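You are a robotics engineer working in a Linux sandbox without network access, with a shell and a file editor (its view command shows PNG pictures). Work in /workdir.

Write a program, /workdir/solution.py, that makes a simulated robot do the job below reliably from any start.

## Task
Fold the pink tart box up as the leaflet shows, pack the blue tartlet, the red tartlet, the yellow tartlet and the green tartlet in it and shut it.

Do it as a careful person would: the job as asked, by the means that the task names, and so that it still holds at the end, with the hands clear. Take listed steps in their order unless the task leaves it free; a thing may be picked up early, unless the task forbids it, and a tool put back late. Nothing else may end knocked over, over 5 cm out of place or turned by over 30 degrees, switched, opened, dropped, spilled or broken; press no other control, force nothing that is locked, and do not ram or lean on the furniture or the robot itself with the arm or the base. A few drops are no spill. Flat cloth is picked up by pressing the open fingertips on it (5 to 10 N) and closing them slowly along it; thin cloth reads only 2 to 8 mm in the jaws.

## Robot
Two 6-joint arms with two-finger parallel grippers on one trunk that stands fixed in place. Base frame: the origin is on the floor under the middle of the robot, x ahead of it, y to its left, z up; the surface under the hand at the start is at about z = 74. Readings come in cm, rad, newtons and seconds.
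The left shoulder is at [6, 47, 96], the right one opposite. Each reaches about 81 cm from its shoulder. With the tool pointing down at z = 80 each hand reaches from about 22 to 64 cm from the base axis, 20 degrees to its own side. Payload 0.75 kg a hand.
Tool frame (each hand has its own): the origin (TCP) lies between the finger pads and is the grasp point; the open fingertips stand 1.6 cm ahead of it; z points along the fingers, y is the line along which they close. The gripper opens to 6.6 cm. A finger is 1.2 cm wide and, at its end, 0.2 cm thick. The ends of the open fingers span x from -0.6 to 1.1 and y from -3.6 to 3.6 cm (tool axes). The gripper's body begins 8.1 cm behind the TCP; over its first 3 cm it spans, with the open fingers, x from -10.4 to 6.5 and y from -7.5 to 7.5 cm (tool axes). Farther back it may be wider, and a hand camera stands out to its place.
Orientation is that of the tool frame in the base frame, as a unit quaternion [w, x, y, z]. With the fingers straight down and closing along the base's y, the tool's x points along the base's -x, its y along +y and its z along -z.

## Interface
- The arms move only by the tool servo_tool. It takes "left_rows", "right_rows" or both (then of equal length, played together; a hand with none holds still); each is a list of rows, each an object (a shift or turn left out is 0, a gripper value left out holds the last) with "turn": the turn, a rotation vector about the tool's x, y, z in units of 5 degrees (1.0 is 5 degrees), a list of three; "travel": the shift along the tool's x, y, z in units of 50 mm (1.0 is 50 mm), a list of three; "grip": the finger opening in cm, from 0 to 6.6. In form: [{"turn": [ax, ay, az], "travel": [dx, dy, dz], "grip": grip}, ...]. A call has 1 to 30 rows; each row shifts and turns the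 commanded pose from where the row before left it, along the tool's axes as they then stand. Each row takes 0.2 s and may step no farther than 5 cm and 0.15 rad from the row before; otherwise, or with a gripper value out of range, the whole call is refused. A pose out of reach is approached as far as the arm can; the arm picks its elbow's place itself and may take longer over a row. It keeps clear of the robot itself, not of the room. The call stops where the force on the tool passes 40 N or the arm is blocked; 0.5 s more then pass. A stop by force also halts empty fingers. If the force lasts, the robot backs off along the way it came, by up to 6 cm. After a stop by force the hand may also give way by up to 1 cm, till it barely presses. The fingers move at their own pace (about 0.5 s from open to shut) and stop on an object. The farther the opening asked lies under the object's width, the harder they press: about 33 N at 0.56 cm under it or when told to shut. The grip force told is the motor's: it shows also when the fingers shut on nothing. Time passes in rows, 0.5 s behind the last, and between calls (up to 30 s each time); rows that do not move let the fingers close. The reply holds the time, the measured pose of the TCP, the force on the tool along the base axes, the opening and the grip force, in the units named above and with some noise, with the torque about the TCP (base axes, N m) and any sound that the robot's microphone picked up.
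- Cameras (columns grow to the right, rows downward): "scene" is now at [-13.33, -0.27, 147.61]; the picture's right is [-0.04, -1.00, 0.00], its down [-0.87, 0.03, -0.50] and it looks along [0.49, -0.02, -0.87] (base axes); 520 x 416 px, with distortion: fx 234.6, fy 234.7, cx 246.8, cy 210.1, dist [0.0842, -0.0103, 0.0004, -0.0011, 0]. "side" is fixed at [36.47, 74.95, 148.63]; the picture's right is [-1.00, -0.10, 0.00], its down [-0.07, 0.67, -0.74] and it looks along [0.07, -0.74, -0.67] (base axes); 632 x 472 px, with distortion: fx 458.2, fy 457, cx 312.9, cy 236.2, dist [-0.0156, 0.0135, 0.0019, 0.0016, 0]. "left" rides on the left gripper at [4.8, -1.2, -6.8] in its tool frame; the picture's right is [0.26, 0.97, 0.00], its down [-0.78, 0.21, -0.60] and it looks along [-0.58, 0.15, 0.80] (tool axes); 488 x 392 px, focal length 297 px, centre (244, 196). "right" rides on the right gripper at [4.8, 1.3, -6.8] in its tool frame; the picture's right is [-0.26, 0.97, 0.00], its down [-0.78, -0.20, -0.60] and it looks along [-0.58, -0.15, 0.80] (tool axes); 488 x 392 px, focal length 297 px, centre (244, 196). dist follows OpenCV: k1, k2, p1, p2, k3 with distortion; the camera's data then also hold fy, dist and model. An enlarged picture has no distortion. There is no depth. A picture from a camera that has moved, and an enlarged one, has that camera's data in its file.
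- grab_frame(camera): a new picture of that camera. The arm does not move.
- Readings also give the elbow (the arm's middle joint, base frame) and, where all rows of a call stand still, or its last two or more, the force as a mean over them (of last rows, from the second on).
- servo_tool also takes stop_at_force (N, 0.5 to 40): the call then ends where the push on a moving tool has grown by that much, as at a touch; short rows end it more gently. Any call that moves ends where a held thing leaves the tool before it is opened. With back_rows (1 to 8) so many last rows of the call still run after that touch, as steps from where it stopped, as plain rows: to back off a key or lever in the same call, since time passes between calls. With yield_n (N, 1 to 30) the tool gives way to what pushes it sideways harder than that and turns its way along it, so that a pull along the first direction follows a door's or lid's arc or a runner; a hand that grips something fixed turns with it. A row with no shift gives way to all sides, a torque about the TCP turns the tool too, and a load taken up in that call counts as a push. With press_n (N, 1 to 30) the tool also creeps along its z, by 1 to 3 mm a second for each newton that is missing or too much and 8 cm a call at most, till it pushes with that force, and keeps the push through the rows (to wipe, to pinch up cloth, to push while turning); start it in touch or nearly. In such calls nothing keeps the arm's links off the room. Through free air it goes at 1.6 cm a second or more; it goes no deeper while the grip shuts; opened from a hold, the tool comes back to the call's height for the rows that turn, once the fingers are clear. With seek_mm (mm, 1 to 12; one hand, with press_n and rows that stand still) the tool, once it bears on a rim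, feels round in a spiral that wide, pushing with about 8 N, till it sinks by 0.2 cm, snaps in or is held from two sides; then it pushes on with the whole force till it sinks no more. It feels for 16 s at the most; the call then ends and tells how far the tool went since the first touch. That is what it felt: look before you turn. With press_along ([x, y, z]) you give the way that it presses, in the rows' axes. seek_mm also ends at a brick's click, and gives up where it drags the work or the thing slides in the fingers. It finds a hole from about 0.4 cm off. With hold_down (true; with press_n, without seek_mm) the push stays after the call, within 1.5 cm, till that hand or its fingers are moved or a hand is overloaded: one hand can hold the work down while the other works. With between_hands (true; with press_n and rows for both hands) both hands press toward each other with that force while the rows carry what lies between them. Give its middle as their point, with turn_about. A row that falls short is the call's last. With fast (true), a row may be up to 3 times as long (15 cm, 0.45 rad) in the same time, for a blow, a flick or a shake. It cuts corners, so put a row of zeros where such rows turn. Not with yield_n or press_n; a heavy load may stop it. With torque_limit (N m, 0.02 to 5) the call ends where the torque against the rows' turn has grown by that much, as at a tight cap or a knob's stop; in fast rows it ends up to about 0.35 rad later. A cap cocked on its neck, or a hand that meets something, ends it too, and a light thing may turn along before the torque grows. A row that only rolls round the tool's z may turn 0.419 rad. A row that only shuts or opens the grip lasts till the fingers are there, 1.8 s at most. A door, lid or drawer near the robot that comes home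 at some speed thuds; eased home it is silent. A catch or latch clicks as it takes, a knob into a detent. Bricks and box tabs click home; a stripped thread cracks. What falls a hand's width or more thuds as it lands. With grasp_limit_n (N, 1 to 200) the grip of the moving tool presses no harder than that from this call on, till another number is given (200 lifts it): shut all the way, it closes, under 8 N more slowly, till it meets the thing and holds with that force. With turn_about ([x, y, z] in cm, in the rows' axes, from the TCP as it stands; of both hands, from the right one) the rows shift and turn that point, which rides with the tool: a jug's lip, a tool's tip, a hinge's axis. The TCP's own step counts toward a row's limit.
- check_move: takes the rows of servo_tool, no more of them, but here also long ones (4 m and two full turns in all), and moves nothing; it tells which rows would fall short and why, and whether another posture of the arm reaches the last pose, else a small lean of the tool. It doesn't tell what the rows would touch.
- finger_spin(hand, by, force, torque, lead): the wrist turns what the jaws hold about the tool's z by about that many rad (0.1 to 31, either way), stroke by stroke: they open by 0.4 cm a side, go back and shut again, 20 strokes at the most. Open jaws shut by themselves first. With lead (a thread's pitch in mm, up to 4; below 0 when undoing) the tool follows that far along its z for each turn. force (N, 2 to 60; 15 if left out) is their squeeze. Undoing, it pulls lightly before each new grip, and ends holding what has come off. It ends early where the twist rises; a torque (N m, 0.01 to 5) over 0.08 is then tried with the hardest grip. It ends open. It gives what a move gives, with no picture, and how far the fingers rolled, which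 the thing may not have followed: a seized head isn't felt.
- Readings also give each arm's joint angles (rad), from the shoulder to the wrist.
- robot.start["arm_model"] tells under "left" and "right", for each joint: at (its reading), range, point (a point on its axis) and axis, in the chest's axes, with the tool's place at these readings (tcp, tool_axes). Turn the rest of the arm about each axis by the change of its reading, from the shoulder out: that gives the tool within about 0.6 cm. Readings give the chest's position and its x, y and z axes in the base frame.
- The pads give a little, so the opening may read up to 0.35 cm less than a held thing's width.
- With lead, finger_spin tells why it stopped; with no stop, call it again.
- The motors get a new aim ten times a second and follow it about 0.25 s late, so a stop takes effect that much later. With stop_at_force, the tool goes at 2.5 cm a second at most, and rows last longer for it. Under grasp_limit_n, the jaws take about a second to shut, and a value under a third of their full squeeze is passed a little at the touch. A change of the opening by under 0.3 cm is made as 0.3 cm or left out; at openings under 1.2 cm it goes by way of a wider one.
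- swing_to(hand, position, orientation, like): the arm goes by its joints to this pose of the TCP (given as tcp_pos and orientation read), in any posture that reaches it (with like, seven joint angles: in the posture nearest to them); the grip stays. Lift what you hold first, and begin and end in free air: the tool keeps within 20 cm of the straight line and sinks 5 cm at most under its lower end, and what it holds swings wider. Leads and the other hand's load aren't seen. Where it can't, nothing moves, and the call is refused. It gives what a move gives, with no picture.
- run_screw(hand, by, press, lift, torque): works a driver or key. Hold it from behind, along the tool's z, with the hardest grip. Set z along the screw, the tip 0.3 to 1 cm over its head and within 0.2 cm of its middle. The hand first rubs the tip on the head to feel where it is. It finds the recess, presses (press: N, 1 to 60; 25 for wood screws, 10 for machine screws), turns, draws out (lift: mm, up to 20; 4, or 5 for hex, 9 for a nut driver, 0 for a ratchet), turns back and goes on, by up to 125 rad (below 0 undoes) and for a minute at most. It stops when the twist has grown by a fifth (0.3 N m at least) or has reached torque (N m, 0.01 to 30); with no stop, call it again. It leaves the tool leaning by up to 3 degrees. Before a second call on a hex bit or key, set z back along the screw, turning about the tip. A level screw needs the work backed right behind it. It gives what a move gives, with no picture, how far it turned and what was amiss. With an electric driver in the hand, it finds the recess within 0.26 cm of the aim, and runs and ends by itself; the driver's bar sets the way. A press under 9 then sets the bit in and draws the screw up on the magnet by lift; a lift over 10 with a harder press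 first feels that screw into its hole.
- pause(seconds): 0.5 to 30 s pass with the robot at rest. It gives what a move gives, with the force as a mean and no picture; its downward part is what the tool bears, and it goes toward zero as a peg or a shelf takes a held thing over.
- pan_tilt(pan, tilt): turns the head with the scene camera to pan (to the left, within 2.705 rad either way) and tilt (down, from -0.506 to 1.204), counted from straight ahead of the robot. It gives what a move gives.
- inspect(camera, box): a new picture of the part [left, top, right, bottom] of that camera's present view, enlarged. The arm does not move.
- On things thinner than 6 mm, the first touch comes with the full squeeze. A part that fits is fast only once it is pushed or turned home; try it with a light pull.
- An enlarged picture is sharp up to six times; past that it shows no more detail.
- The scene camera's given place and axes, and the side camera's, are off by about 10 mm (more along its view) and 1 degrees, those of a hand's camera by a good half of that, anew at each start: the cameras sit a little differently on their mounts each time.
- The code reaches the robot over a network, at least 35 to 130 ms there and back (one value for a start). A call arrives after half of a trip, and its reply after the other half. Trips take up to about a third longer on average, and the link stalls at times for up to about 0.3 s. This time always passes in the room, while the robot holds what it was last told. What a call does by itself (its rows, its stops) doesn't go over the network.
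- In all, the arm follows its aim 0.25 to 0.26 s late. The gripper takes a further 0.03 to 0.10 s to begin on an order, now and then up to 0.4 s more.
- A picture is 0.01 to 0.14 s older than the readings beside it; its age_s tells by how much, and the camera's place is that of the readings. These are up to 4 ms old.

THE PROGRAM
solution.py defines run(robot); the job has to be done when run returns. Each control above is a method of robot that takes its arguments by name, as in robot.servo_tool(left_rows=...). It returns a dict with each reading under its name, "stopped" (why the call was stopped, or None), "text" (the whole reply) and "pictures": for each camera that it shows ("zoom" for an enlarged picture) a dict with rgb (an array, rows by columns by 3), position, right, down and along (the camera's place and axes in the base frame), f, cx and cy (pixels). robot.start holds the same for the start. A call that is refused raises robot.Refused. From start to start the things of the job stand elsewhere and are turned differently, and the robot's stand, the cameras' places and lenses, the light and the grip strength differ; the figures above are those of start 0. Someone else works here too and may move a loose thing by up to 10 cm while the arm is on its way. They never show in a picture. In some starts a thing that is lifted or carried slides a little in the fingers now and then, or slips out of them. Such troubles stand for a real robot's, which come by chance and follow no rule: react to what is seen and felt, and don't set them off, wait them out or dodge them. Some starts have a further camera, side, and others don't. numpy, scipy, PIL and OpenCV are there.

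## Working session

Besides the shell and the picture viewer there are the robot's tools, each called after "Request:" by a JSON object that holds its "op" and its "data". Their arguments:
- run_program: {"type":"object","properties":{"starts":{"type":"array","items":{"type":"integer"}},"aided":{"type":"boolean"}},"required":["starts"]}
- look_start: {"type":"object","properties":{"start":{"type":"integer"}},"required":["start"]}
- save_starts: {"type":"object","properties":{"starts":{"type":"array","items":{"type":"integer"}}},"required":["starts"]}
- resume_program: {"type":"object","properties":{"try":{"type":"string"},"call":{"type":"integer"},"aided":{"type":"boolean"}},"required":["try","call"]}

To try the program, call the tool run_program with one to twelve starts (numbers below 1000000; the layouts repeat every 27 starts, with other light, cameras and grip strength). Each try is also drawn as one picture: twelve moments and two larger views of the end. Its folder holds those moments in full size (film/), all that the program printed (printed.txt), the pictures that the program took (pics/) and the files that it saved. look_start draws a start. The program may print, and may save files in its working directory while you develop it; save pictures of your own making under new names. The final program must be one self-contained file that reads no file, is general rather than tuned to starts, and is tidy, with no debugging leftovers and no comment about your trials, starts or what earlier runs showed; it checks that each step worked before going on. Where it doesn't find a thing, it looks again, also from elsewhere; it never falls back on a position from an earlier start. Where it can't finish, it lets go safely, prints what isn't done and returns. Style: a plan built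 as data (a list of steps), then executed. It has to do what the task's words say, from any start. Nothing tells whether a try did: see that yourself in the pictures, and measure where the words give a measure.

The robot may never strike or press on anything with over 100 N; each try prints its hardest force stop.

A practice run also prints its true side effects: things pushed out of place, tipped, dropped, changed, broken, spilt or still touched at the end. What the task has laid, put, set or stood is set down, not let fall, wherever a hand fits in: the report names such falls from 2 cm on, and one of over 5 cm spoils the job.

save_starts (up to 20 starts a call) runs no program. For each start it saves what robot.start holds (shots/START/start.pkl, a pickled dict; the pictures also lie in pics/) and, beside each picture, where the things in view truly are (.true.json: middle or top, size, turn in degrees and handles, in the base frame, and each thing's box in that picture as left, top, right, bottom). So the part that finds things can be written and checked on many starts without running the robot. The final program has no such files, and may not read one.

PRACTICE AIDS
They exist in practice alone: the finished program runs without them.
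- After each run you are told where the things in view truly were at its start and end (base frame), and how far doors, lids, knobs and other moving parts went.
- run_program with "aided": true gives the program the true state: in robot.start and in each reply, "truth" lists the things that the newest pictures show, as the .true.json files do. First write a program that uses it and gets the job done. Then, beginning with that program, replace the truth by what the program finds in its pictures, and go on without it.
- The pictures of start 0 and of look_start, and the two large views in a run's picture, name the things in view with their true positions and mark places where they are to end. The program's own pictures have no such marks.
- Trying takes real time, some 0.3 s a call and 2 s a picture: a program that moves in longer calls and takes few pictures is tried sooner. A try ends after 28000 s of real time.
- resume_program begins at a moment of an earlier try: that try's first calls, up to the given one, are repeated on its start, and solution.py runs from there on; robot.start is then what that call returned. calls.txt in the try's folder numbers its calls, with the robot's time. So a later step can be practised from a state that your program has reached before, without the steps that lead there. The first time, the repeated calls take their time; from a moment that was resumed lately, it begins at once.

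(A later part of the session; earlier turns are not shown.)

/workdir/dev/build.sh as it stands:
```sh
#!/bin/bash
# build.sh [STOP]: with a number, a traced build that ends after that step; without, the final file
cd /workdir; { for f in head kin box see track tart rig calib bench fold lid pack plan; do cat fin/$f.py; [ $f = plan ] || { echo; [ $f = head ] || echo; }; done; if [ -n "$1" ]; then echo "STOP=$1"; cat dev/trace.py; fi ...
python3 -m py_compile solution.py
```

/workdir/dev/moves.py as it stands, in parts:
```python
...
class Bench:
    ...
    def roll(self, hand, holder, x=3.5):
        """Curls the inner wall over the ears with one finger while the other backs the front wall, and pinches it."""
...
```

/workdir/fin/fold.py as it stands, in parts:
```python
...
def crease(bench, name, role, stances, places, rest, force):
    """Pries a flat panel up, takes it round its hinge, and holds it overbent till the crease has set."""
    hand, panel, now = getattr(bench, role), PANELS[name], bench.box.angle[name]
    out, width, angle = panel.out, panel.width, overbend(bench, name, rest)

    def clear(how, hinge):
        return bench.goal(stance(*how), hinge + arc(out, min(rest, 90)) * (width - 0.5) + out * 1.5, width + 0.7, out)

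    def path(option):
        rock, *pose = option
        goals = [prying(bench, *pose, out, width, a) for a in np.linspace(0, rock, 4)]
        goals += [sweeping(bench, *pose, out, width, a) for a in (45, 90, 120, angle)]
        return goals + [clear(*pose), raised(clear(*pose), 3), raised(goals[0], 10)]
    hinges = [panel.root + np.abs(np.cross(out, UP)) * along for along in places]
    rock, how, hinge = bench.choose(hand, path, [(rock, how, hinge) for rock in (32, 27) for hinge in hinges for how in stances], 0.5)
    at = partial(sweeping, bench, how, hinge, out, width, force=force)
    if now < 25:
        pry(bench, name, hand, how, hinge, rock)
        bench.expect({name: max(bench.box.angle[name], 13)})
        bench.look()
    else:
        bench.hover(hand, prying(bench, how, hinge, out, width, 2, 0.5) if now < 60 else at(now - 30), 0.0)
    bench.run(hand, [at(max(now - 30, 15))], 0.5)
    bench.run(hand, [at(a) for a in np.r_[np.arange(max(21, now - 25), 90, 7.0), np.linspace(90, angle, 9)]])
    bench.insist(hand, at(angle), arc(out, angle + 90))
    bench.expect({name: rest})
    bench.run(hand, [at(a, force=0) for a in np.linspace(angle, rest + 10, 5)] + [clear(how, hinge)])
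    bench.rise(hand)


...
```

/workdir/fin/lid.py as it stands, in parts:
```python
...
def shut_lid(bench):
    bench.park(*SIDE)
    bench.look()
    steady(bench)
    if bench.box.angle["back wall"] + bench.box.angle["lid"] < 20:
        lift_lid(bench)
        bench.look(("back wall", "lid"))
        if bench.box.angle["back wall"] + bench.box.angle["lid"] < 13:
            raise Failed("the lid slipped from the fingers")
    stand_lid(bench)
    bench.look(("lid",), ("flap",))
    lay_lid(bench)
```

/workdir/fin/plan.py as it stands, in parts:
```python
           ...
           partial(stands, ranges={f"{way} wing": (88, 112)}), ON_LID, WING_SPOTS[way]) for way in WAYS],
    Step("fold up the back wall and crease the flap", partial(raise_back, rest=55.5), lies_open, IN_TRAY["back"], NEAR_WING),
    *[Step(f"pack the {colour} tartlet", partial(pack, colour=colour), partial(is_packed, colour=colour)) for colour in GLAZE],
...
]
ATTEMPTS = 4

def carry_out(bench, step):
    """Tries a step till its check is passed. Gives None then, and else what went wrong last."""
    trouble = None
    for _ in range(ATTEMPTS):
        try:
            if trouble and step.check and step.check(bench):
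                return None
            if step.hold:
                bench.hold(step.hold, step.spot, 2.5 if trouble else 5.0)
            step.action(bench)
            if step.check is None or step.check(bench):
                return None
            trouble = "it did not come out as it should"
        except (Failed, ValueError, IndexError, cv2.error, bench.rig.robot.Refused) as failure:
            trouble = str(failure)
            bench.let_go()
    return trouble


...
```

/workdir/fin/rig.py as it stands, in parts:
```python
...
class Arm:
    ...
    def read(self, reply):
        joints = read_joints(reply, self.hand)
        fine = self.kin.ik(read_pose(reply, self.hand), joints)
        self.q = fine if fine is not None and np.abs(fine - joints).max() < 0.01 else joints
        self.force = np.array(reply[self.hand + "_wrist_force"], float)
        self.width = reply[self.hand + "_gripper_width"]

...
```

```bash
cd /workdir && cat fin/bench.py
```

```text
HALF_TIP = 0.45
STAND = (18.1, 86.6)
WORK_X, WORK_YAW = 39.8, 1.5
TABLE_VIEW = [(x, y, TABLE) for x in (22, 80) for y in (-62, 62)]
BOX_VIEW = [(x, y, 0) for x in (-15, 15) for y in (-21, 35)] + [(0, 8, 24)]

Hold = namedtuple("Hold", "role stances point")
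Spot = namedtuple("Spot", "y skew room span least")


def stance(toward_x=0.0, toward_y=0.0, roll=0.0):
    """A tool that points down, rolled (0: closing along y), its wrist then leant toward y and toward x; in degrees."""
    a, b, c = np.radians([toward_x, toward_y, roll])
    return ry(a) @ rx(-b) @ rz(c) @ ry(np.pi)


def outreach(arm, point, lean, roll=0.0, swerve=0.0):
    """A tool that leans from straight down the way the arm reaches out to a point; in degrees."""
    way = point - arm.kin.shoulder
    return rz(np.arctan2(way[1], way[0]) + np.radians(swerve)) @ ry(np.radians(180 - lean)) @ rz(np.radians(roll))


def arc(out, angle):
    """The direction of a panel that lay along out and is raised by angle (degrees)."""
    return out * np.cos(np.radians(angle)) + UP * np.sin(np.radians(angle))


def through(at, *keys, n=4):
    """The goals that at gives on the way from one tuple of its arguments to the next."""
    return [at(*v) for a, b in zip(keys, keys[1:]) for v in np.linspace(a, b, n + 1)[1:]]


def raised(goal, height):
    return Goal(shifted(goal.at, UP * height), goal.grip, tip=goal.tip)


def hand_balls(arm, q, grip):
    """Middles and radii of balls that enclose a hand and its forearm."""
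    elbow, wrist, T = arm.kin.chain(q + arm.offset)
    balls = ([(0, y, -8.4, 2.2) for y in (-6, -3, 0, 3, 6)] + [(x, 0, -12.6, 3.1) for x in (-10.5, -7, -3.5)]
             + [(5, -1.2 * SIDE[arm.hand], -8, 1.9), (0, 0, -12, 4), (0, 0, -17, 4.2)]
             + [(0, s * (grip / 2 + y), z, r) for s in (-1, 1) for y, z, r in ((1.6, -5, 2.2), (0.8, -1.8, 1.4))])
    balls = np.array(balls, float)
    fore = wrist + np.linspace(0, 1, 7)[:, None] * (elbow - wrist)
    return np.r_[apply(T, balls[:, :3]), fore], np.r_[balls[:, 3], np.full(7, 4.2)]


class Bench:
    """What is known of the table, and moves given in the box's frame. The hands are named by the box's end that they work at."""

    def __init__(self, robot):
        self.rig = Rig(robot)
        self.arm, self.calibration = self.rig.arm, Calibration(self.rig)
        self.box, self.leaflet = Box(WORK_X, 0, 0), None
        self.tartlets, self.fallen, self.missed = {}, set(), []
        self.holding, self.overbent = None, {}

    @property
    def locked(self):
        """Whether the inner wall's tabs have been heard to click into their slots."""
        return "click" in self.rig.heard

    @property
    def B(self):
        return self.box.frame

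    @property
    def sense(self):
        """1 where the lid lies to the left, else -1."""
        return np.sign(np.cos(self.box.place[2]))

    @property
    def front(self):
        return "right" if self.sense > 0 else "left"

    @property
    def back(self):
        return "left" if self.sense > 0 else "right"

    def holds(self, hand):
        return self.holding is not None and getattr(self, self.holding.role) == hand

    def look(self, *unsure):
        """Finds the box anew. Each of unsure is a tuple of hinges that may stand at any angle."""
        picture = self.rig.scene_picture(apply(self.B, BOX_VIEW))
        box, votes = fit_box(picture, self.box, {})
        if votes[0].sum() < 3 * votes[1].sum():
            found = search_box(self.rig.scene_picture(TABLE_VIEW), self.box, self.box.place[2] + np.radians(np.arange(-40, 41, 4)))
            if np.linalg.norm(found.place[:2] - box.place[:2]) > 3:
                picture = self.rig.scene_picture(apply(found.frame, BOX_VIEW))
            box = max(fit_box(picture, box, {}), fit_box(picture, found, {}), key=lambda fit: merit(fit[1]))[0]
        for names in unsure:
            box = scan_hinges(picture, box, names)
        box, votes = fit_box(picture, box, {name: 3 for name in HINGES if box.angle[name]}, 0.5, (6, 3))
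        if merit(votes) < 20:
            raise Failed("the box cannot be made out")
        self.box = box
        return picture

    def expect(self, angles):
        self.box = self.box.bent(angles)

    def goal(self, R, point, grip=0.0, finger=None, push=(0, 0, 0), corner=-UP):
        """The tool turned as R with a fingertip's corner at point; finger and corner are the ways in which they lie."""
        y = 0.0 if finger is None else np.sign(R[:, 1] @ finger) * grip / 2
        tip, mirror = np.array([HALF_TIP * np.clip(R[:, 0] @ corner * 5, -1, 1), y, TIP]), np.diag([1, self.sense, 1])
        return Goal(self.B @ frame(R @ mirror, point - R @ tip), grip, self.B[:3, :3] @ push, mirror @ tip)

    def off_leaflet(self, points):
        """How far points keep off the propped-up leaflet and the space behind it."""
        if self.leaflet is None:
            return np.full(len(points), 99.0)
        x, y, z = apply(inv(self.leaflet), points).T
        return np.max([0.5 * z - 0.87 * x, np.abs(y) - 20.5, z - 30], 0)

    def leeway(self, hand, goals):
        """How well a path keeps off joint limits, the table, the leaflet, the robot's stand and the other hand; 1 or more is good."""
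        arm, other = self.arm[hand], self.arm["left" if hand == "right" else "right"]
        there, size = hand_balls(other, other.aim, other.grip)
        worst, joints, walls = [], [arm.solve(goal.at) for goal in goals], 4 * (self.box.angle["near side"] > 45)
        if any(q is None for q in joints) or np.ptp(joints, axis=0).max() > 4.5:
            return np.full(8, -9.0)
        for goal, q in zip(goals, joints):
            here, radii = hand_balls(arm, q, goal.grip)
            inside = np.abs(apply(inv(self.B), here[:11])[:, :2]).max(1) < 8.2 + radii[:11] / 2
            worst.append([(q[4] - 0.1) / 0.25, (q[2] - 0.4) / 0.45, (3.0 - abs(q[3])) / 0.2, (3.0 - abs(q[5])) / 0.15,
                          (np.linalg.norm(here[:, None] - there, axis=2) - radii[:, None] - size).min() / 1.5,
                          (here[:11, 2] - walls * inside - radii[:11] - TABLE).min() / 2.5,
                          (np.maximum(here[:, 0] - STAND[0], here[:, 2] - STAND[1]) - radii).min() / 0.5,
                          (self.off_leaflet(here) - radii).min() + 0.5])
        return np.min(worst, 0)

    def choose(self, hand, path, options, enough=1.0):
        """The first of some options whose path has enough leeway, else the one with the most."""
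        scores = [min(self.leeway(hand, path(option)).min(), enough) for option in options]
        if max(scores) < -0.3:
            raise Failed(f"the {hand} hand has no room")
        return options[int(np.argmax(scores))]

    def run(self, hand, goals, speed=2.0, **options):
        self.rig.run([{hand: goal} for goal in goals], speed, **options)

    def rise(self, *hands, height=14.0):
        """Goes straight up as far as a tool can keep its turn, and the rest of the way by the shoulder."""
        straight, swung = {}, {}
        for hand in hands:
            arm, T = self.arm[hand], self.arm[hand].goal()
            q = arm.aim
            while T[2, 3] < TABLE + height - 0.25:
                higher = arm.solve(shifted(T, UP * 0.5))
                if higher is None or np.abs(higher - q).max() > 0.15:
                    swing = (TABLE + height - T[2, 3]) / np.linalg.norm((T[:3, 3] - arm.kin.shoulder)[:2])
                    swung[hand] = Goal(q - np.eye(6)[1] * swing)
                    break
                q, T = higher, shifted(T, UP * 0.5)
                straight[hand] = Goal(T)
        if straight or swung:
            self.rig.run([stage for stage in (straight, swung) if stage], 3.0)

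    def travel(self, hand, goal):
        """Goes by the joints to a goal in free air, by way of a point nearer its own side where the other hand is in the way."""
        arm = self.arm[hand]
        inner = min(arm.goal(), goal.at, key=lambda T: T[1, 3] * SIDE[hand])

        def room(goals):
            ends = [arm.aim] + [arm.solve(goal.at) for goal in goals]
            if any(q is None for q in ends):
                return -9
            way = np.concatenate([np.linspace(a, b, 14) for a, b in zip(ends, ends[1:])])
            return min(self.leeway(hand, [Goal(arm.kin.fk(q + arm.offset), OPEN) for q in way])[4:].min(), 2.0)
        vias = [[Goal(shifted(inner, (dx, dy * SIDE[hand], dz)), goal.grip)]
                for dx, dy, dz in ((0, 7, 0), (0, 12, 3), (-5, 10, 3), (5, 10, 3))]
        self.run(hand, max([[goal]] + [via + [goal] for via in vias], key=room), 3.5, joints=True)

    def park(self, *hands):
        """Takes hands up and aside, out of the head camera's view of the table."""
        if any(map(self.holds, hands)):
            self.holding = None
        ends = {hand: frame(stance(-10, 10 * SIDE[hand], -45 * SIDE[hand]), [32, 42 * SIDE[hand], TABLE + 24]) for hand in hands}
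        away = [hand for hand in hands if np.abs(ends[hand] - self.arm[hand].goal()).max() > 2]
        self.rise(*away, height=24.0 if self.box.angle["back wall"] > 25 else 14.0)
        for hand in sorted(away, key=lambda hand: -self.arm[hand].goal()[1, 3] * SIDE[hand]):
            self.travel(hand, Goal(ends[hand]))

    def let_go(self):
        """Frees whatever the hands pinch or press, opens them wide so that nothing hangs on a finger, and parks them."""
        def open_by(gap):
            self.rig.run([{hand: Goal(grip=min(arm.width + gap, OPEN)) for hand, arm in self.arm.items()}], rows=5, grasp_limit_n=200)

        def ease_off():
            self.rig.run([{hand: Goal(arm.aim - np.eye(6)[1] * 0.025) for hand, arm in self.arm.items()}], rows=3)
        self.holding = None
        for move in [partial(open_by, 1.5), ease_off, partial(open_by, OPEN)] + [partial(self.park, *SIDE)] * 3:
            with suppress(Failed, self.rig.robot.Refused):
                move()

    def hover(self, hand, goal, gap=1.0, height=12.0, settle=True):
        """Comes down from above to rest a gap over a goal."""
        self.travel(hand, raised(goal, max(TABLE + height - goal.at[2, 3], gap)))
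        self.run(hand, [raised(goal, gap)])
        if settle:
            self.rig.settle(hand)

    def plant(self, hand, goal, force):
        self.run(hand, [goal, Goal(push=-UP * force)], rows=3)

    def bear(self, hand, reading):
        """Presses harder till the hand's force reading has come up to a value."""
        arm = self.arm[hand]
        for _ in range(4):
            missing = reading - np.linalg.norm(arm.force)
            if missing > 1.2:
                self.run(hand, [Goal(push=arm.push - UP * min(missing / 1.7, 5))] * 4)

    def insist(self, hand, goal, normal):
        """Changes the push along a normal until the fingertip rests at its goal."""
        arm, n = self.arm[hand], self.B[:3, :3] @ normal
        for _ in range(4):
            self.rig.wait(1.5)
            miss = (apply(goal.at, goal.tip) - apply(arm.pose(), goal.tip)) @ n
            give = ((arm.kin.jacobian(arm.q)[:3].T @ n) ** 2 / arm.STIFF).sum() / 100
            if abs(miss) > 0.08:
                self.run(hand, [Goal(push=arm.push + n * np.clip(miss / give, -3, 3))], rows=2)

    def wanted(self, spot):
        """The box as it should lie at a spot: square to the robot, and nearer to it where the leaflet leaves too little room."""
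        yaw = np.radians(90 - (90 - WORK_YAW) * self.sense)
        for x in np.arange(WORK_X, spot.least, -0.25):
            box = self.box.moved([x, (spot.y - spot.skew * (WORK_X - x)) * self.sense, yaw])
            if self.off_leaflet(apply(box.frame, [(spot.room, y, 0) for y in np.linspace(*spot.span, 15)])).min() > 0:
                break
        return box

    def astray(self, spot):
        """How far the box lies from a spot, and by how many degrees it is turned."""
        miss = self.wanted(spot).place - self.box.place
        return np.hypot(miss[0], miss[1] / 1.5), abs(np.degrees(wrap(miss[2])))

    def way_to(self, spot, n=12):
        """The box on its way from where it lies to a spot."""
        miss = self.wanted(spot).place - self.box.place
        return [self.box.moved(self.box.place + np.r_[miss[:2], wrap(miss[2])] * t) for t in np.linspace(0, 1, n + 1)]

    def drag(self, spot):
        """Drags the box to a spot and squares it, one fingertip on its base and one on its lid, a stretch at a time."""
        def places(point):
            return np.array([apply(box.frame, [*point, CARD]) for box in self.way_to(spot)])

        def stretch(hand, point):
            return np.abs(np.linalg.norm((places(point) - self.arm[hand].kin.shoulder)[:, :2], axis=1) - 44).max()

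        def track(hand, option):
            point, lean, roll = option
            turns = [outreach(self.arm[hand], p, lean, roll) for p in places(point)]
            return [Goal(frame(R, p - R @ [0, 0, TIP] + UP * HALF_TIP * abs(R[2, 0])), 0.0) for R, p in zip(turns, places(point))]
        self.park(*SIDE)
        self.look()
        flat, options = self.box.angle["far side"] < 20, {}
        points = {self.front: product((0, 5, -5), [-4.5]) if flat else [(0, 1)],
                  self.back: product((0, 5, -5) if flat else [0], (22, 18))}
        for hand in points:
            ways = product(sorted(points[hand], key=partial(stretch, hand)), (10, 20, 0, 30, -10), (0, 90, -90))
            options[hand] = self.choose(hand, partial(track, hand), list(ways))
            self.hover(hand, track(hand, options[hand])[0])
        before = self.box.place
        self.look()
        if np.abs(self.box.place - before).max() > 1.5:
            raise Failed("the box has been moved")
        for _ in range(7):
            tracks, stages = {hand: track(hand, option) for hand, option in options.items()}, []
            n = int(120 / max(10, *(np.linalg.norm(goals[-1].at[:3, 3] - goals[0].at[:3, 3]) for goals in tracks.values()))) + 1
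            for hand, goals in tracks.items():
                pull = goals[-1].at[:3, 3] - goals[0].at[:3, 3]
                push, rest = 3 * pull / max(np.linalg.norm(pull), 1.0) - UP * 7, [Goal(push=-UP * 7)] * 3
                dragging = [Goal(goal.at, 0.0, push) for goal in goals[:n]]
                stages.append([raised(goals[0], 1), goals[0], goals[0]] + rest + dragging + rest + [raised(goals[n - 1], 1)])
            self.rig.run([dict(zip(options, stage)) for stage in zip(*stages)], 0.6)
            self.box = self.way_to(spot)[n - 1]
            self.look()
            if np.all(np.less(self.astray(spot), (0.7, 1.5))):
                break
        self.park(*SIDE)

    def slide(self, hand, spot):
        """Slides the box to a spot by the hand that holds it down."""
        arm, way = self.arm[hand], np.r_[self.wanted(spot).place[:2] - self.box.place[:2], 0]
        light = Goal(push=-UP * 7)
        self.run(hand, [light, Goal(shifted(arm.goal(), way), push=unit(way) * 3 - UP * 7), light, Goal(push=arm.push)], 0.5, rows=3)
        self.box = self.box.moved(self.box.place + way)
        self.look()

    def hold(self, hold, spot, tolerance):
        """Sees to it that the box lies at a spot, with a hand holding it down."""
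        hand = getattr(self, hold.role)

        def at(how):
            return self.goal(stance(*how), [*hold.point, CARD])

        def on_point():
            return np.linalg.norm(apply(inv(self.B) @ self.arm[hand].pose(), [0, 0, TIP])[:2] - hold.point) < 1.6
        self.look()
        if np.any(np.greater(self.astray(spot), (10, tolerance))):
            self.drag(spot)
        if self.holding != hold or not on_point():
            self.park(*SIDE)
            self.look()
            goal = at(self.choose(hand, lambda how: [at(how)], hold.stances))
            self.hover(hand, goal)
            self.look()
            if not on_point():
                raise Failed("the box has been moved")
            self.plant(hand, goal, 14)
            self.holding = hold
            self.look()
        if self.astray(spot)[0] > 0.8:
            self.slide(hand, spot)
```

```bash
cd /workdir && python3 - <<'E'
import re
def sub(f,a,b):
    s=open(f).read(); assert s.count(a)==1,(f,a,s.count(a)); open(f,'w').write(s.replace(a,b))
sub('fin/plan.py','ATTEMPTS = 4','ATTEMPTS = 5')
sub('fin/plan.py','partial(raise_back, rest=55.5)','partial(raise_back, rest=58)')
sub('fin/plan.py','''    for _ in range(ATTEMPTS):
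        try:
''','''    for attempt in range(ATTEMPTS):
        bench.attempt = attempt
        try:
''')
sub('fin/bench.py','self.holding, self.overbent = None, {}','self.holding, self.overbent, self.attempt = None, {}, 0')
sub('fin/lid.py','bench.box.angle["lid"] < 13:','bench.box.angle["lid"] < 12:')
sub('fin/fold.py','''    """Pries a flat panel up, takes it round its hinge, and holds it overbent till the crease has set."""''','''    """Pries a flat panel up, each attempt at another place, takes it round its hinge, and holds it overbent till the crease has set."""''')
sub('fin/fold.py','for along in places]','for along in np.roll(places, -bench.attempt if now < 25 else 0)]')
E
dev/build.sh 99 && (K=0.011 LOAD=.1 NOEW=1 BOX="(39.8,-4,0.026)" timeout 550 python3 dev/sim.py 25 2>&1 | tail -15); cat dev/sim.py | head -60
```

```text
12 #208 t443  and lock its tabs  frw=90(90) wt=90(90) iw=90(90) bw=0(0) 39.6,-3.8,1 
13 #233 t529 rease the far wing  fw=94(94) 40.1,-2.3,2 
14 #277 t573 ease the near wing  nw=96(96) 40.1,-2.3,2 
15 #301 t667 nd crease the flap  bw=0(0) flap=57(57) 40.0,-2.6,3 
   plan blue [41. 41.] 1.14 left 20 40 0 [43.09 -4.55] 1s
16 #336 t707 k the blue tartlet  39.9,-2.7,3 
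   plan red [51. 37.] 1.03 left 10 0 40 [36.9  -4.84] 1s
17 #357 t737 ck the red tartlet  39.9,-2.7,3 
   plan yellow [ 31.8 -40.3] 1.18 right 10 60 70 [36.61  1.45] 0s
18 #376 t767 the yellow tartlet  39.9,-2.7,3 
   plan green [ 42.1 -41.3] 1.09 right 10 0 -10 [42.79  1.74] 1s
19 #395 t797  the green tartlet  39.9,-2.8,3 
   again ns=91 nfe=88 nbe=89 fs=93 ffe=90 fbe=91 frw=90 wt=90 iw=90 bw=51 lid=39 flap=63 nw=96 fw=94
20 #414 t1011 shut the lid x2 lid=90(90) flap=88(88) fw=94(94) nw=96(96) 41.1,-5.6,-3 
== sim 25 time 1011 calls 489 pics 0 real 181
"""my own MuJoCo stand-in for robot and box, built from measurements: for checking choreography offline"""
import sys,os,pickle,json,runpy,glob,numpy as np,cv2,mujoco
sys.path.insert(0,'/workdir/dev')
from kin import *
exec(open('/workdir/dev/blank.py').read())
ENV=lambda k,d:float(os.environ.get(k,d))
def rect(x0,x1,y0,y1): return [(x0,y0),(x1,y0),(x1,y1),(x0,y1)]
PAN=[('box',None,(0,0),None,rect(-8.16,8.16,-8.16,8.16),0)]
for s,n in((-1,'left'),(1,'right')):
    PAN.append((n+' side','box',(s*8.16,0),(0,-s,0),rect(s*8.16,s*13.87,-7.82,7.82),15.6))
    for e,m in((-1,'front'),(1,'back')):
        PAN.append((f'{n} {m} ear',n+' side',(s*11,e*7.82),(e,0,0),[(s*x,e*y) for x,y in((8.35,7.82),(13.7,7.82),(13.7,11.7),(12.7,13.7),(8.35,13.7))],5.4))
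PAN+=[('front wall','box',(0,-8.16),(-1,0,0),rect(-8.16,8.16,-13.86,-8.16),16.3),('wall top','front wall',(0,-13.86),(-1,0,0),rect(-7.7,7.7,-14.53,-13.86),66),
      ('inner wall','wall top',(0,-14.53),(-1,0,0),rect(-7.7,7.7,-19.87,-14.53),15.4),('back wall','box',(0,8.16),(1,0,0),rect(-8.16,8.16,8.16,13.86),16.3),
      ('lid','back wall',(0,13.86),(1,0,0),rect(-7.7,7.7,13.86,29.16),15.4),('lid flap','lid',(0,29.16),(1,0,0),[(-7.2,29.16),(7.2,29.16),(6.1,33.95),(-6.1,33.95)],14.4)]
for s,n in((-1,'left'),(1,'right')): PAN.append((n+' lid wing','lid',(s*7.7,21),(0,-s,0),[(s*x,y) for x,y in WING],14))
STIFF=np.array([43.0,200,210,78,37,10]); SLACK=np.array([.003,.017,.009,.004,.005,.003]); SAG=np.array([0,-.007,.001,0,-.003,0])
COL={'blue':(.15,.25,.6),'red':(.7,.1,.1),'yellow':(.9,.7,.15),'green':(.4,.55,.15)}
f=lambda v,k=.01:' '.join('%.6g'%(x*k) for x in np.ravel(v))
def bx(n,lo,hi,x=''): lo,hi=np.array(lo,float),np.array(hi,float); return f'<geom name="{n}" type="box" pos="{f((lo+hi)/2)}" size="{f(abs(hi-lo)/2)}" {x}/>'
def build(box,tarts):
    asset=body=act=eq=''; K=ENV('K',.011)
    for h in SIDE:
        s=-SIDE[h]; c='contype="%d" conaffinity="%d"'%((2,5) if s<0 else (4,3)); g=c+' rgba="%s 1" mass="0"'%('.17 .17 .17' if ENV('SYN',0) else '.3 .3 .42' if s<0 else '.3 .4 .3')
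        J=lambda i,ax:f'<joint name="{h}{i}" axis="{ax}" damping="{STIFF[i]*.13}" armature="{STIFF[i]*.001}" frictionloss="{STIFF[i]*SLACK[i]}" solimpfriction=".9999 .9999 .001" solreffriction=".004 1"/><inertial pos="0 0 .05" mass=".3" diaginertia=".002 .002 .002"/>'
        el=ry(Kinematics.BEND)@[0,0,Kinematics.UPPER]; fing=''
        for k,n in((1,'p'),(-1,'m')):
            v=[(a*x,k*y,z) for x,y0,y1,z in((.55,0,.2,1.6),(2.3,.52,2.7,-3.8),(2.7,.63,2.7,-5),(2.7,.85,2.7,-7.3)) for y in(y0,y1) for a in(-1,1)]
            asset+=f'<mesh name="{h}{n}" vertex="{f(v)}"/>'
            fing+=f'<body name="{h}{n}" gravcomp="1"><joint name="{h}{n}" type="slide" axis="0 {k} 0" damping="120" armature=".3" frictionloss="1"/><inertial pos="0 0 0" mass=".08" diaginertia="1e-4 1e-4 1e-4"/><geom name="{h[0].upper()}f{n}" type="mesh" mesh="{h}{n}" {g} priority="1" friction="{ENV("MUF",.9)}"/></body>'
        H=h[0].upper()
        body+=f'''<body pos="{f([6,-47*s,96])}" gravcomp="1">{J(0,f"0 0 {s}")}<body gravcomp="1">{J(1,"0 1 0")}<geom name="{H}upper" type="capsule" size=".035" fromto="0 0 0 {f(el)}" {g}/>
        <body pos="{f(el)}" gravcomp="1">{J(2,"0 1 0")}<geom name="{H}fore" type="capsule" size=".033" fromto="0 0 0 0 0 .3" {g}/><body pos="0 0 .3" gravcomp="1">{J(3,f"0 0 {s}")}<body gravcomp="1">{J(4,"0 1 0")}
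        <geom name="{H}wrist" type="capsule" size=".035" fromto="0 0 0 0 0 .04" {g}/><body name="{h}" pos="0 0 {Kinematics.HAND/100}" gravcomp="1">{J(5,f"0 0 {s}")}
        {bx(H+"rail",(-2.4,-7.6,-9.5),(2.4,7.6,-7.3),g)}{bx(H+"body",(-3.5,-3.5,-15),(3,3.5,-9.5),g)}{bx(H+"mount",(-13,-2.5,-15),(0,2.5,-10.3),g)}{bx(H+"cam",(3.5,s*1.2-1.4,-9.3),(6.5,s*1.2+1.4,-6.8),g+' group="4"')}
        {fing}</body></body></body></body></body></body>'''
        for i in range(6): act+=f'<position joint="{h}{i}" kp="{STIFF[i]}"/>'
        for n in'pm': act+=f'<position joint="{h}{n}" kp="9000" forcerange="-33 33"/>'
        eq+=f'<joint joint1="{h}p" joint2="{h}m" solref=".003 1" solimp=".999 .999 .001"/>'
    def panel(p,at):
        nonlocal asset
        n,_,o,ax,poly,L=p; P=np.array(poly)-o; x=f'rgba=".82 .52 .5 1" density="160" friction="{ENV("MUC",.45)}"'
        if len(P)==4 and n!='lid flap': geom=bx(n,[*P.min(0),-CARD/2],[*P.max(0),CARD/2],x)
        else: asset+=f'<mesh name="{n}" vertex="{f([(a,b,z) for a,b in P for z in(-CARD/2,CARD/2)])}"/>'; geom=f'<geom name="{n}" type="mesh" mesh="{n}" {x}/>'
        kids=''.join(panel(q,o) for q in PAN if q[1]==n)
        if ax is None: return f'<body name="box" pos="{f([box[0],box[1],74+CARD/2])}" euler="0 0 {box[2]}"><freejoint name="box"/><inertial pos="0 0 .01" mass="{ENV("LOAD",.012)}" diaginertia="1e-4 1e-4 2e-4"/>{geom}{kids}</body>'
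        return f'<body name="{n}" pos="{f([o[0]-at[0],o[1]-at[1],0])}"><joint name="{n}" axis="{f(ax,1)}" stiffness="{K*L*(ENV("KLID",1.6) if n=="lid" else 1)}" damping="{K*L*.04}" armature="2e-5"/>{geom}{kids}</body>'
    body+=panel(PAN[0],(0,0))
    for n,p in tarts.items(): body+=f'<body name="{n}" pos="{f([p[0],p[1],75.45])}"><freejoint name="{n}"/><geom name="{n}" type="cylinder" size=".027 .0145" mass=".025" condim="4" priority="2" friction=".8 .005" rgba="{f(COL[n.split()[0]],1)} 1"/></body>'
    ex=''.join(f'<exclude body1="{a} {e} ear" body2="{b}"/>' for a in('left','right') for e in('front','back') for b in ['box']+([e+' wall'] if ENV('NOEW',0) else []))
    return f'''<mujoco><compiler angle="radian"/><option timestep=".001" integrator="implicitfast" cone="elliptic" impratio="10"><flag multiccd="enable"/></option>
    <default><geom solref=".003 1" solimp=".99 .999 .0005" friction=".45"/></default><asset>{asset}</asset><worldbody><geom name="table" type="plane" pos="0 0 .74" size="2 2 .1" rgba=".56 .5 .43 1" friction="{ENV("MUT",.45)}"/>
    {bx("platform",(0,-60,60),(19.3,60,82),'contype="0" conaffinity="0" group="5"')}{body}</worldbody><actuator>{act}</actuator><equality>{eq}</equality><contact>{ex}</contact></mujoco>'''
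class Refused(Exception): pass
class Sim:
    Refused=Refused; local=True
    def __init__(s,n,seed=0):
        s.rng=np.random.default_rng(seed+n*1000); st=pickle.load(open(f'/workdir/shots/{n}/start.pkl','rb')); th={}
        for p in glob.glob(f'/workdir/shots/{n}/pics/*.true.json'):
            for t in json.load(open(p))['things']: th[t['name']]=t
```

```bash
cd /workdir && sed -i 's/partial(raise_back, rest=58)/partial(raise_back, rest=57)/' fin/plan.py && dev/build.sh && python3 dev/lint.py; wc solution.py; head -5 solution.py; grep -n "truth\|STOP\|open(" solution.py; cp -r fin keep/fin071; cp solution.py keep/solution071.py
```

```text
1995 lines; longest 136 ; over 140: 0 ; over 150: 0
 1994 12704 98598 solution.py
"""Folds the pink tart box up, packs four tartlets in it and shuts it. Lengths are in cm, forces in N."""

import re
from collections import namedtuple
from contextlib import suppress
1922:def lies_open(bench):
```

Request:
{"op": "run_program", "data": {"starts": [1022,1023,1024,1025,1026,1027,1028,1029,1030,1031,1032,1033]}}

```text
start 1022: the program ran to its end; ended at 1307 s after 600 calls; force stops 0; side effects: none; picture: runs/071_start1022/film.png
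truly, at the start (base frame, cm): pink tart box middle [47.2, -3.0, 74.1], turned 21.0 degrees; blue tartlet middle [56.4, 22.4, 75.4], turned 117.0 degrees; pink tart box inside top [47.1, -2.8, 74.3], turned 21.0 degrees; red tartlet middle [58.9, 39.8, 75.4], turned 66.0 degrees; yellow tartlet middle [40.6, -24.2, 75.4], turned -99.0 degrees; green tartlet middle [30.7, -18.7, 75.4], turned 159.0 degrees; pink tart box left front ear middle [40.7, -16.9, 74.1], turned to -0.0 degrees (shut 90.0, open 0.0); pink tart box left side middle [36.9, -6.9, 74.1], turned to -0.0 degrees (shut 90.0, open 0.0); pink tart box front wall middle [51.1, -13.3, 74.1], turned to -0.0 degrees (shut 90.0, open 0.0); pink tart box wall top middle [52.2, -16.3, 74.1], turned to -0.0 degrees (shut 90.0, open 0.0); pink tart box inner wall middle [53.3, -19.2, 74.1], turned to -0.0 degrees (shut 90.0, open 0.0); pink tart box left lid wing middle [30.2, 14.0, 74.1], turned to 0.0 degrees (shut 90.0, open 0.0); pink tart box lid middle [39.5, 17.2, 74.1], turned to 0.0 degrees (shut 90.0, open 0.0); pink tart box lid flap middle [36.0, 26.5, 74.1], turned to 0.0 degrees (shut 90.0, open 0.0); pink tart box left back ear middle [33.1, 3.2, 74.1], turned to 0.0 degrees (shut 90.0, open 0.0); pink tart box back wall middle [43.3, 7.4, 74.1], turned to -0.0 degrees (shut 90.0, open 0.0)
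truly, at the end (base frame, cm): pink tart box middle [40.0, -3.4, 74.1], turned 0.0 degrees; blue tartlet middle [43.2, -5.2, 75.7], turned 49.0 degrees; pink tart box inside top [40.0, -3.2, 74.3], turned 0.0 degrees; red tartlet middle [36.9, -5.3, 75.7], turned 53.0 degrees; yellow tartlet middle [36.9, 1.0, 75.7], turned -5.0 degrees; green tartlet middle [43.2, 1.0, 75.7], turned 124.0 degrees; pink tart box wall top middle [40.0, -11.2, 79.8], turned to 93.4 degrees (shut 90.0, open 0.0); pink tart box left front ear middle [34.8, -11.3, 77.0], turned to 89.6 degrees (shut 90.0, open 0.0); pink tart box front wall middle [40.0, -11.6, 77.0], turned to 89.5 degrees (shut 90.0, open 0.0); pink tart box inner wall middle [40.0, -10.9, 77.0], turned to 85.9 degrees (shut 90.0, open 0.0); pink tart box lid flap middle [40.0, -10.4, 76.9], turned to 85.9 degrees (shut 90.0, open 0.0); pink tart box right front ear middle [45.2, -11.2, 77.0], turned to 89.6 degrees (shut 90.0, open 0.0); pink tart box left back ear middle [34.7, 4.4, 77.0], turned to 90.0 degrees (shut 90.0, open 0.0); pink tart box back wall middle [39.9, 4.9, 77.0], turned to 87.9 degrees (shut 90.0, open 0.0); pink tart box left side middle [31.8, -3.5, 77.0], turned to 89.8 degrees (shut 90.0, open 0.0); pink tart box left lid wing middle [32.3, -3.0, 77.4], turned to 89.8 degrees (shut 90.0, open 0.0)
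truly, parts that move: pink tart box left front ear turns from 90 (shut) to 0 (open) degrees: -0 at the start, -66.5 to 156.5 on the way, 89.6 at the end; pink tart box left side turns from 90 (shut) to 0 (open) degrees: -0 at the start, -0 to 157.2 on the way, 89.8 at the end; pink tart box front wall turns from 90 (shut) to 0 (open) degrees: -0 at the start, -0.1 to 90.6 on the way, 89.5 at the end; pink tart box wall top turns from 90 (shut) to 0 (open) degrees: -0 at the start, -0.1 to 94.6 on the way, 93.4 at the end; pink tart box inner wall turns from 90 (shut) to 0 (open) degrees: -0 at the start, -0 to 132.8 on the way, 85.9 at the end; pink tart box left lid wing turns from 90 (shut) to 0 (open) degrees: 0 at the start, 0 to 159.2 on the way, 89.8 at the end; pink tart box lid turns from 90 (shut) to 0 (open) degrees: 0 at the start, -0.2 to 94 on the way, 94 at the end; pink tart box lid flap turns from 90 (shut) to 0 (open) degrees: 0 at the start, -30.2 to 130.3 on the way, 85.9 at the end
The box is folded, packed and shut.

start 1023: the program ran to its end; ended at 1421 s after 643 calls; force stops 0; side effects: none; picture: runs/071_start1023/film.png
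truly, at the start (base frame, cm): pink tart box middle [41.1, -7.4, 74.1], turned -7.0 degrees; blue tartlet middle [54.7, 37.8, 75.4], turned -136.0 degrees; pink tart box inside top [41.1, -7.3, 74.3], turned -7.0 degrees; red tartlet middle [31.7, 29.9, 75.4], turned -167.0 degrees; yellow tartlet middle [38.2, -37.0, 75.4], turned 125.0 degrees; green tartlet middle [56.9, -28.4, 75.4], turned -146.0 degrees; pink tart box left lid wing middle [34.1, 15.5, 74.1], turned to 0.0 degrees (shut 90.0, open 0.0); pink tart box left front ear middle [28.8, -16.7, 74.1], turned to -0.0 degrees (shut 90.0, open 0.0); pink tart box left side middle [30.2, -6.0, 74.1], turned to -0.0 degrees (shut 90.0, open 0.0); pink tart box left back ear middle [31.6, 4.7, 74.1], turned to 0.0 degrees (shut 90.0, open 0.0); pink tart box front wall middle [39.7, -18.4, 74.1], turned to -0.0 degrees (shut 90.0, open 0.0); pink tart box lid middle [43.9, 13.9, 74.1], turned to 0.0 degrees (shut 90.0, open 0.0); pink tart box wall top middle [39.2, -21.5, 74.1], turned to -0.0 degrees (shut 90.0, open 0.0); pink tart box back wall middle [42.5, 3.5, 74.1], turned to -0.0 degrees (shut 90.0, open 0.0); pink tart box inner wall middle [38.8, -24.6, 74.1], turned to -0.0 degrees (shut 90.0, open 0.0); pink tart box lid flap middle [45.2, 23.9, 74.1], turned to 0.0 degrees (shut 90.0, open 0.0)
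truly, at the end (base frame, cm): pink tart box middle [39.8, -2.7, 74.1], turned 3.0 degrees; blue tartlet middle [36.7, -4.6, 75.7], turned -143.0 degrees; pink tart box inside top [39.8, -2.5, 74.3], turned 3.0 degrees; red tartlet middle [42.9, -4.8, 75.7], turned 132.0 degrees; yellow tartlet middle [36.6, 1.5, 75.7], turned -153.0 degrees; green tartlet middle [42.6, 1.5, 75.7], turned -123.0 degrees; pink tart box wall top middle [40.2, -10.5, 79.8], turned to 92.9 degrees (shut 90.0, open 0.0); pink tart box left front ear middle [35.0, -10.8, 77.0], turned to 89.6 degrees (shut 90.0, open 0.0); pink tart box front wall middle [40.3, -10.9, 77.0], turned to 89.5 degrees (shut 90.0, open 0.0); pink tart box inner wall middle [40.2, -10.1, 77.0], turned to 86.4 degrees (shut 90.0, open 0.0); pink tart box lid flap middle [40.2, -9.7, 77.1], turned to 86.5 degrees (shut 90.0, open 0.0); pink tart box right front ear middle [45.4, -10.2, 77.0], turned to 89.6 degrees (shut 90.0, open 0.0); pink tart box back wall middle [39.4, 5.6, 77.0], turned to 87.9 degrees (shut 90.0, open 0.0); pink tart box left back ear middle [34.2, 4.8, 77.0], turned to 90.0 degrees (shut 90.0, open 0.0); pink tart box right back ear middle [44.6, 5.4, 77.0], turned to 89.5 degrees (shut 90.0, open 0.0); pink tart box left side middle [31.7, -3.1, 77.0], turned to 89.7 degrees (shut 90.0, open 0.0)
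truly, parts that move: pink tart box left lid wing turns from 90 (shut) to 0 (open) degrees: 0 at the start, 0 to 164 on the way, 88.2 at the end; pink tart box left front ear turns from 90 (shut) to 0 (open) degrees: -0 at the start, -57.5 to 156.4 on the way, 89.6 at the end; pink tart box left side turns from 90 (shut) to 0 (open) degrees: -0 at the start, -0 to 154.6 on the way, 89.7 at the end; pink tart box left back ear turns from 90 (shut) to 0 (open) degrees: 0 at the start, -57.4 to 154.6 on the way, 90 at the end; pink tart box front wall turns from 90 (shut) to 0 (open) degrees: -0 at the start, -0.2 to 90.5 on the way, 89.5 at the end; pink tart box lid turns from 90 (shut) to 0 (open) degrees: 0 at the start, -0.3 to 93.3 on the way, 93.3 at the end; pink tart box wall top turns from 90 (shut) to 0 (open) degrees: -0 at the start, -0 to 94.5 on the way, 92.9 at the end; pink tart box back wall turns from 90 (shut) to 0 (open) degrees: -0 at the start, -0.5 to 90.5 on the way, 87.9 at the end
The box is folded, packed and shut.

start 1024: the program ran to its end; ended at 1158 s after 564 calls; force stops 0; side effects: none; picture: runs/071_start1024/film.png
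truly, at the start (base frame, cm): pink tart box middle [37.1, -6.0, 74.1], turned 5.0 degrees; blue tartlet middle [40.7, 36.2, 75.4], turned -72.0 degrees; pink tart box inside top [37.1, -5.8, 74.3], turned 5.0 degrees; red tartlet middle [49.4, 30.6, 75.4], turned 43.0 degrees; yellow tartlet middle [31.8, -40.3, 75.4], turned 9.0 degrees; green tartlet middle [42.1, -41.3, 75.4], turned -137.0 degrees; pink tart box back wall middle [36.1, 5.0, 74.1], turned to -0.0 degrees (shut 90.0, open 0.0); pink tart box lid middle [35.2, 15.5, 74.1], turned to 0.0 degrees (shut 90.0, open 0.0); pink tart box left back ear middle [25.2, 3.8, 74.1], turned to 0.0 degrees (shut 90.0, open 0.0); pink tart box left lid wing middle [25.3, 15.0, 74.1], turned to 0.0 degrees (shut 90.0, open 0.0); pink tart box right back ear middle [47.1, 5.7, 74.1], turned to 0.0 degrees (shut 90.0, open 0.0); pink tart box inner wall middle [38.6, -23.3, 74.1], turned to -0.0 degrees (shut 90.0, open 0.0); pink tart box wall top middle [38.3, -20.1, 74.1], turned to -0.0 degrees (shut 90.0, open 0.0); pink tart box right lid wing middle [45.1, 16.7, 74.1], turned to 0.0 degrees (shut 90.0, open 0.0); pink tart box front wall middle [38.0, -17.0, 74.1], turned to -0.0 degrees (shut 90.0, open 0.0); pink tart box left side middle [26.1, -6.9, 74.1], turned to -0.0 degrees (shut 90.0, open 0.0)
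truly, at the end (base frame, cm): pink tart box middle [39.1, -2.5, 74.1], turned 1.0 degrees; blue tartlet middle [42.5, -4.3, 75.7], turned -151.0 degrees; pink tart box inside top [39.1, -2.3, 74.3], turned 1.0 degrees; red tartlet middle [35.9, -4.0, 75.7], turned 44.0 degrees; yellow tartlet middle [36.1, 1.8, 75.7], turned 74.0 degrees; green tartlet middle [42.3, 2.0, 75.7], turned -91.0 degrees; pink tart box wall top middle [39.3, -10.3, 79.9], turned to 90.2 degrees (shut 90.0, open 0.0); pink tart box left front ear middle [34.0, -10.4, 77.0], turned to 89.6 degrees (shut 90.0, open 0.0); pink tart box front wall middle [39.3, -10.7, 77.0], turned to 89.5 degrees (shut 90.0, open 0.0); pink tart box inner wall middle [39.3, -9.9, 77.0], turned to 89.1 degrees (shut 90.0, open 0.0); pink tart box lid flap middle [39.3, -9.5, 76.8], turned to 85.3 degrees (shut 90.0, open 0.0); pink tart box right front ear middle [44.5, -10.2, 77.0], turned to 89.6 degrees (shut 90.0, open 0.0); pink tart box left back ear middle [33.8, 5.3, 77.0], turned to 89.7 degrees (shut 90.0, open 0.0); pink tart box back wall middle [39.0, 5.8, 77.0], turned to 88.0 degrees (shut 90.0, open 0.0); pink tart box left side middle [31.0, -2.6, 77.0], turned to 89.7 degrees (shut 90.0, open 0.0); pink tart box left lid wing middle [31.4, -2.1, 77.3], turned to 89.2 degrees (shut 90.0, open 0.0)
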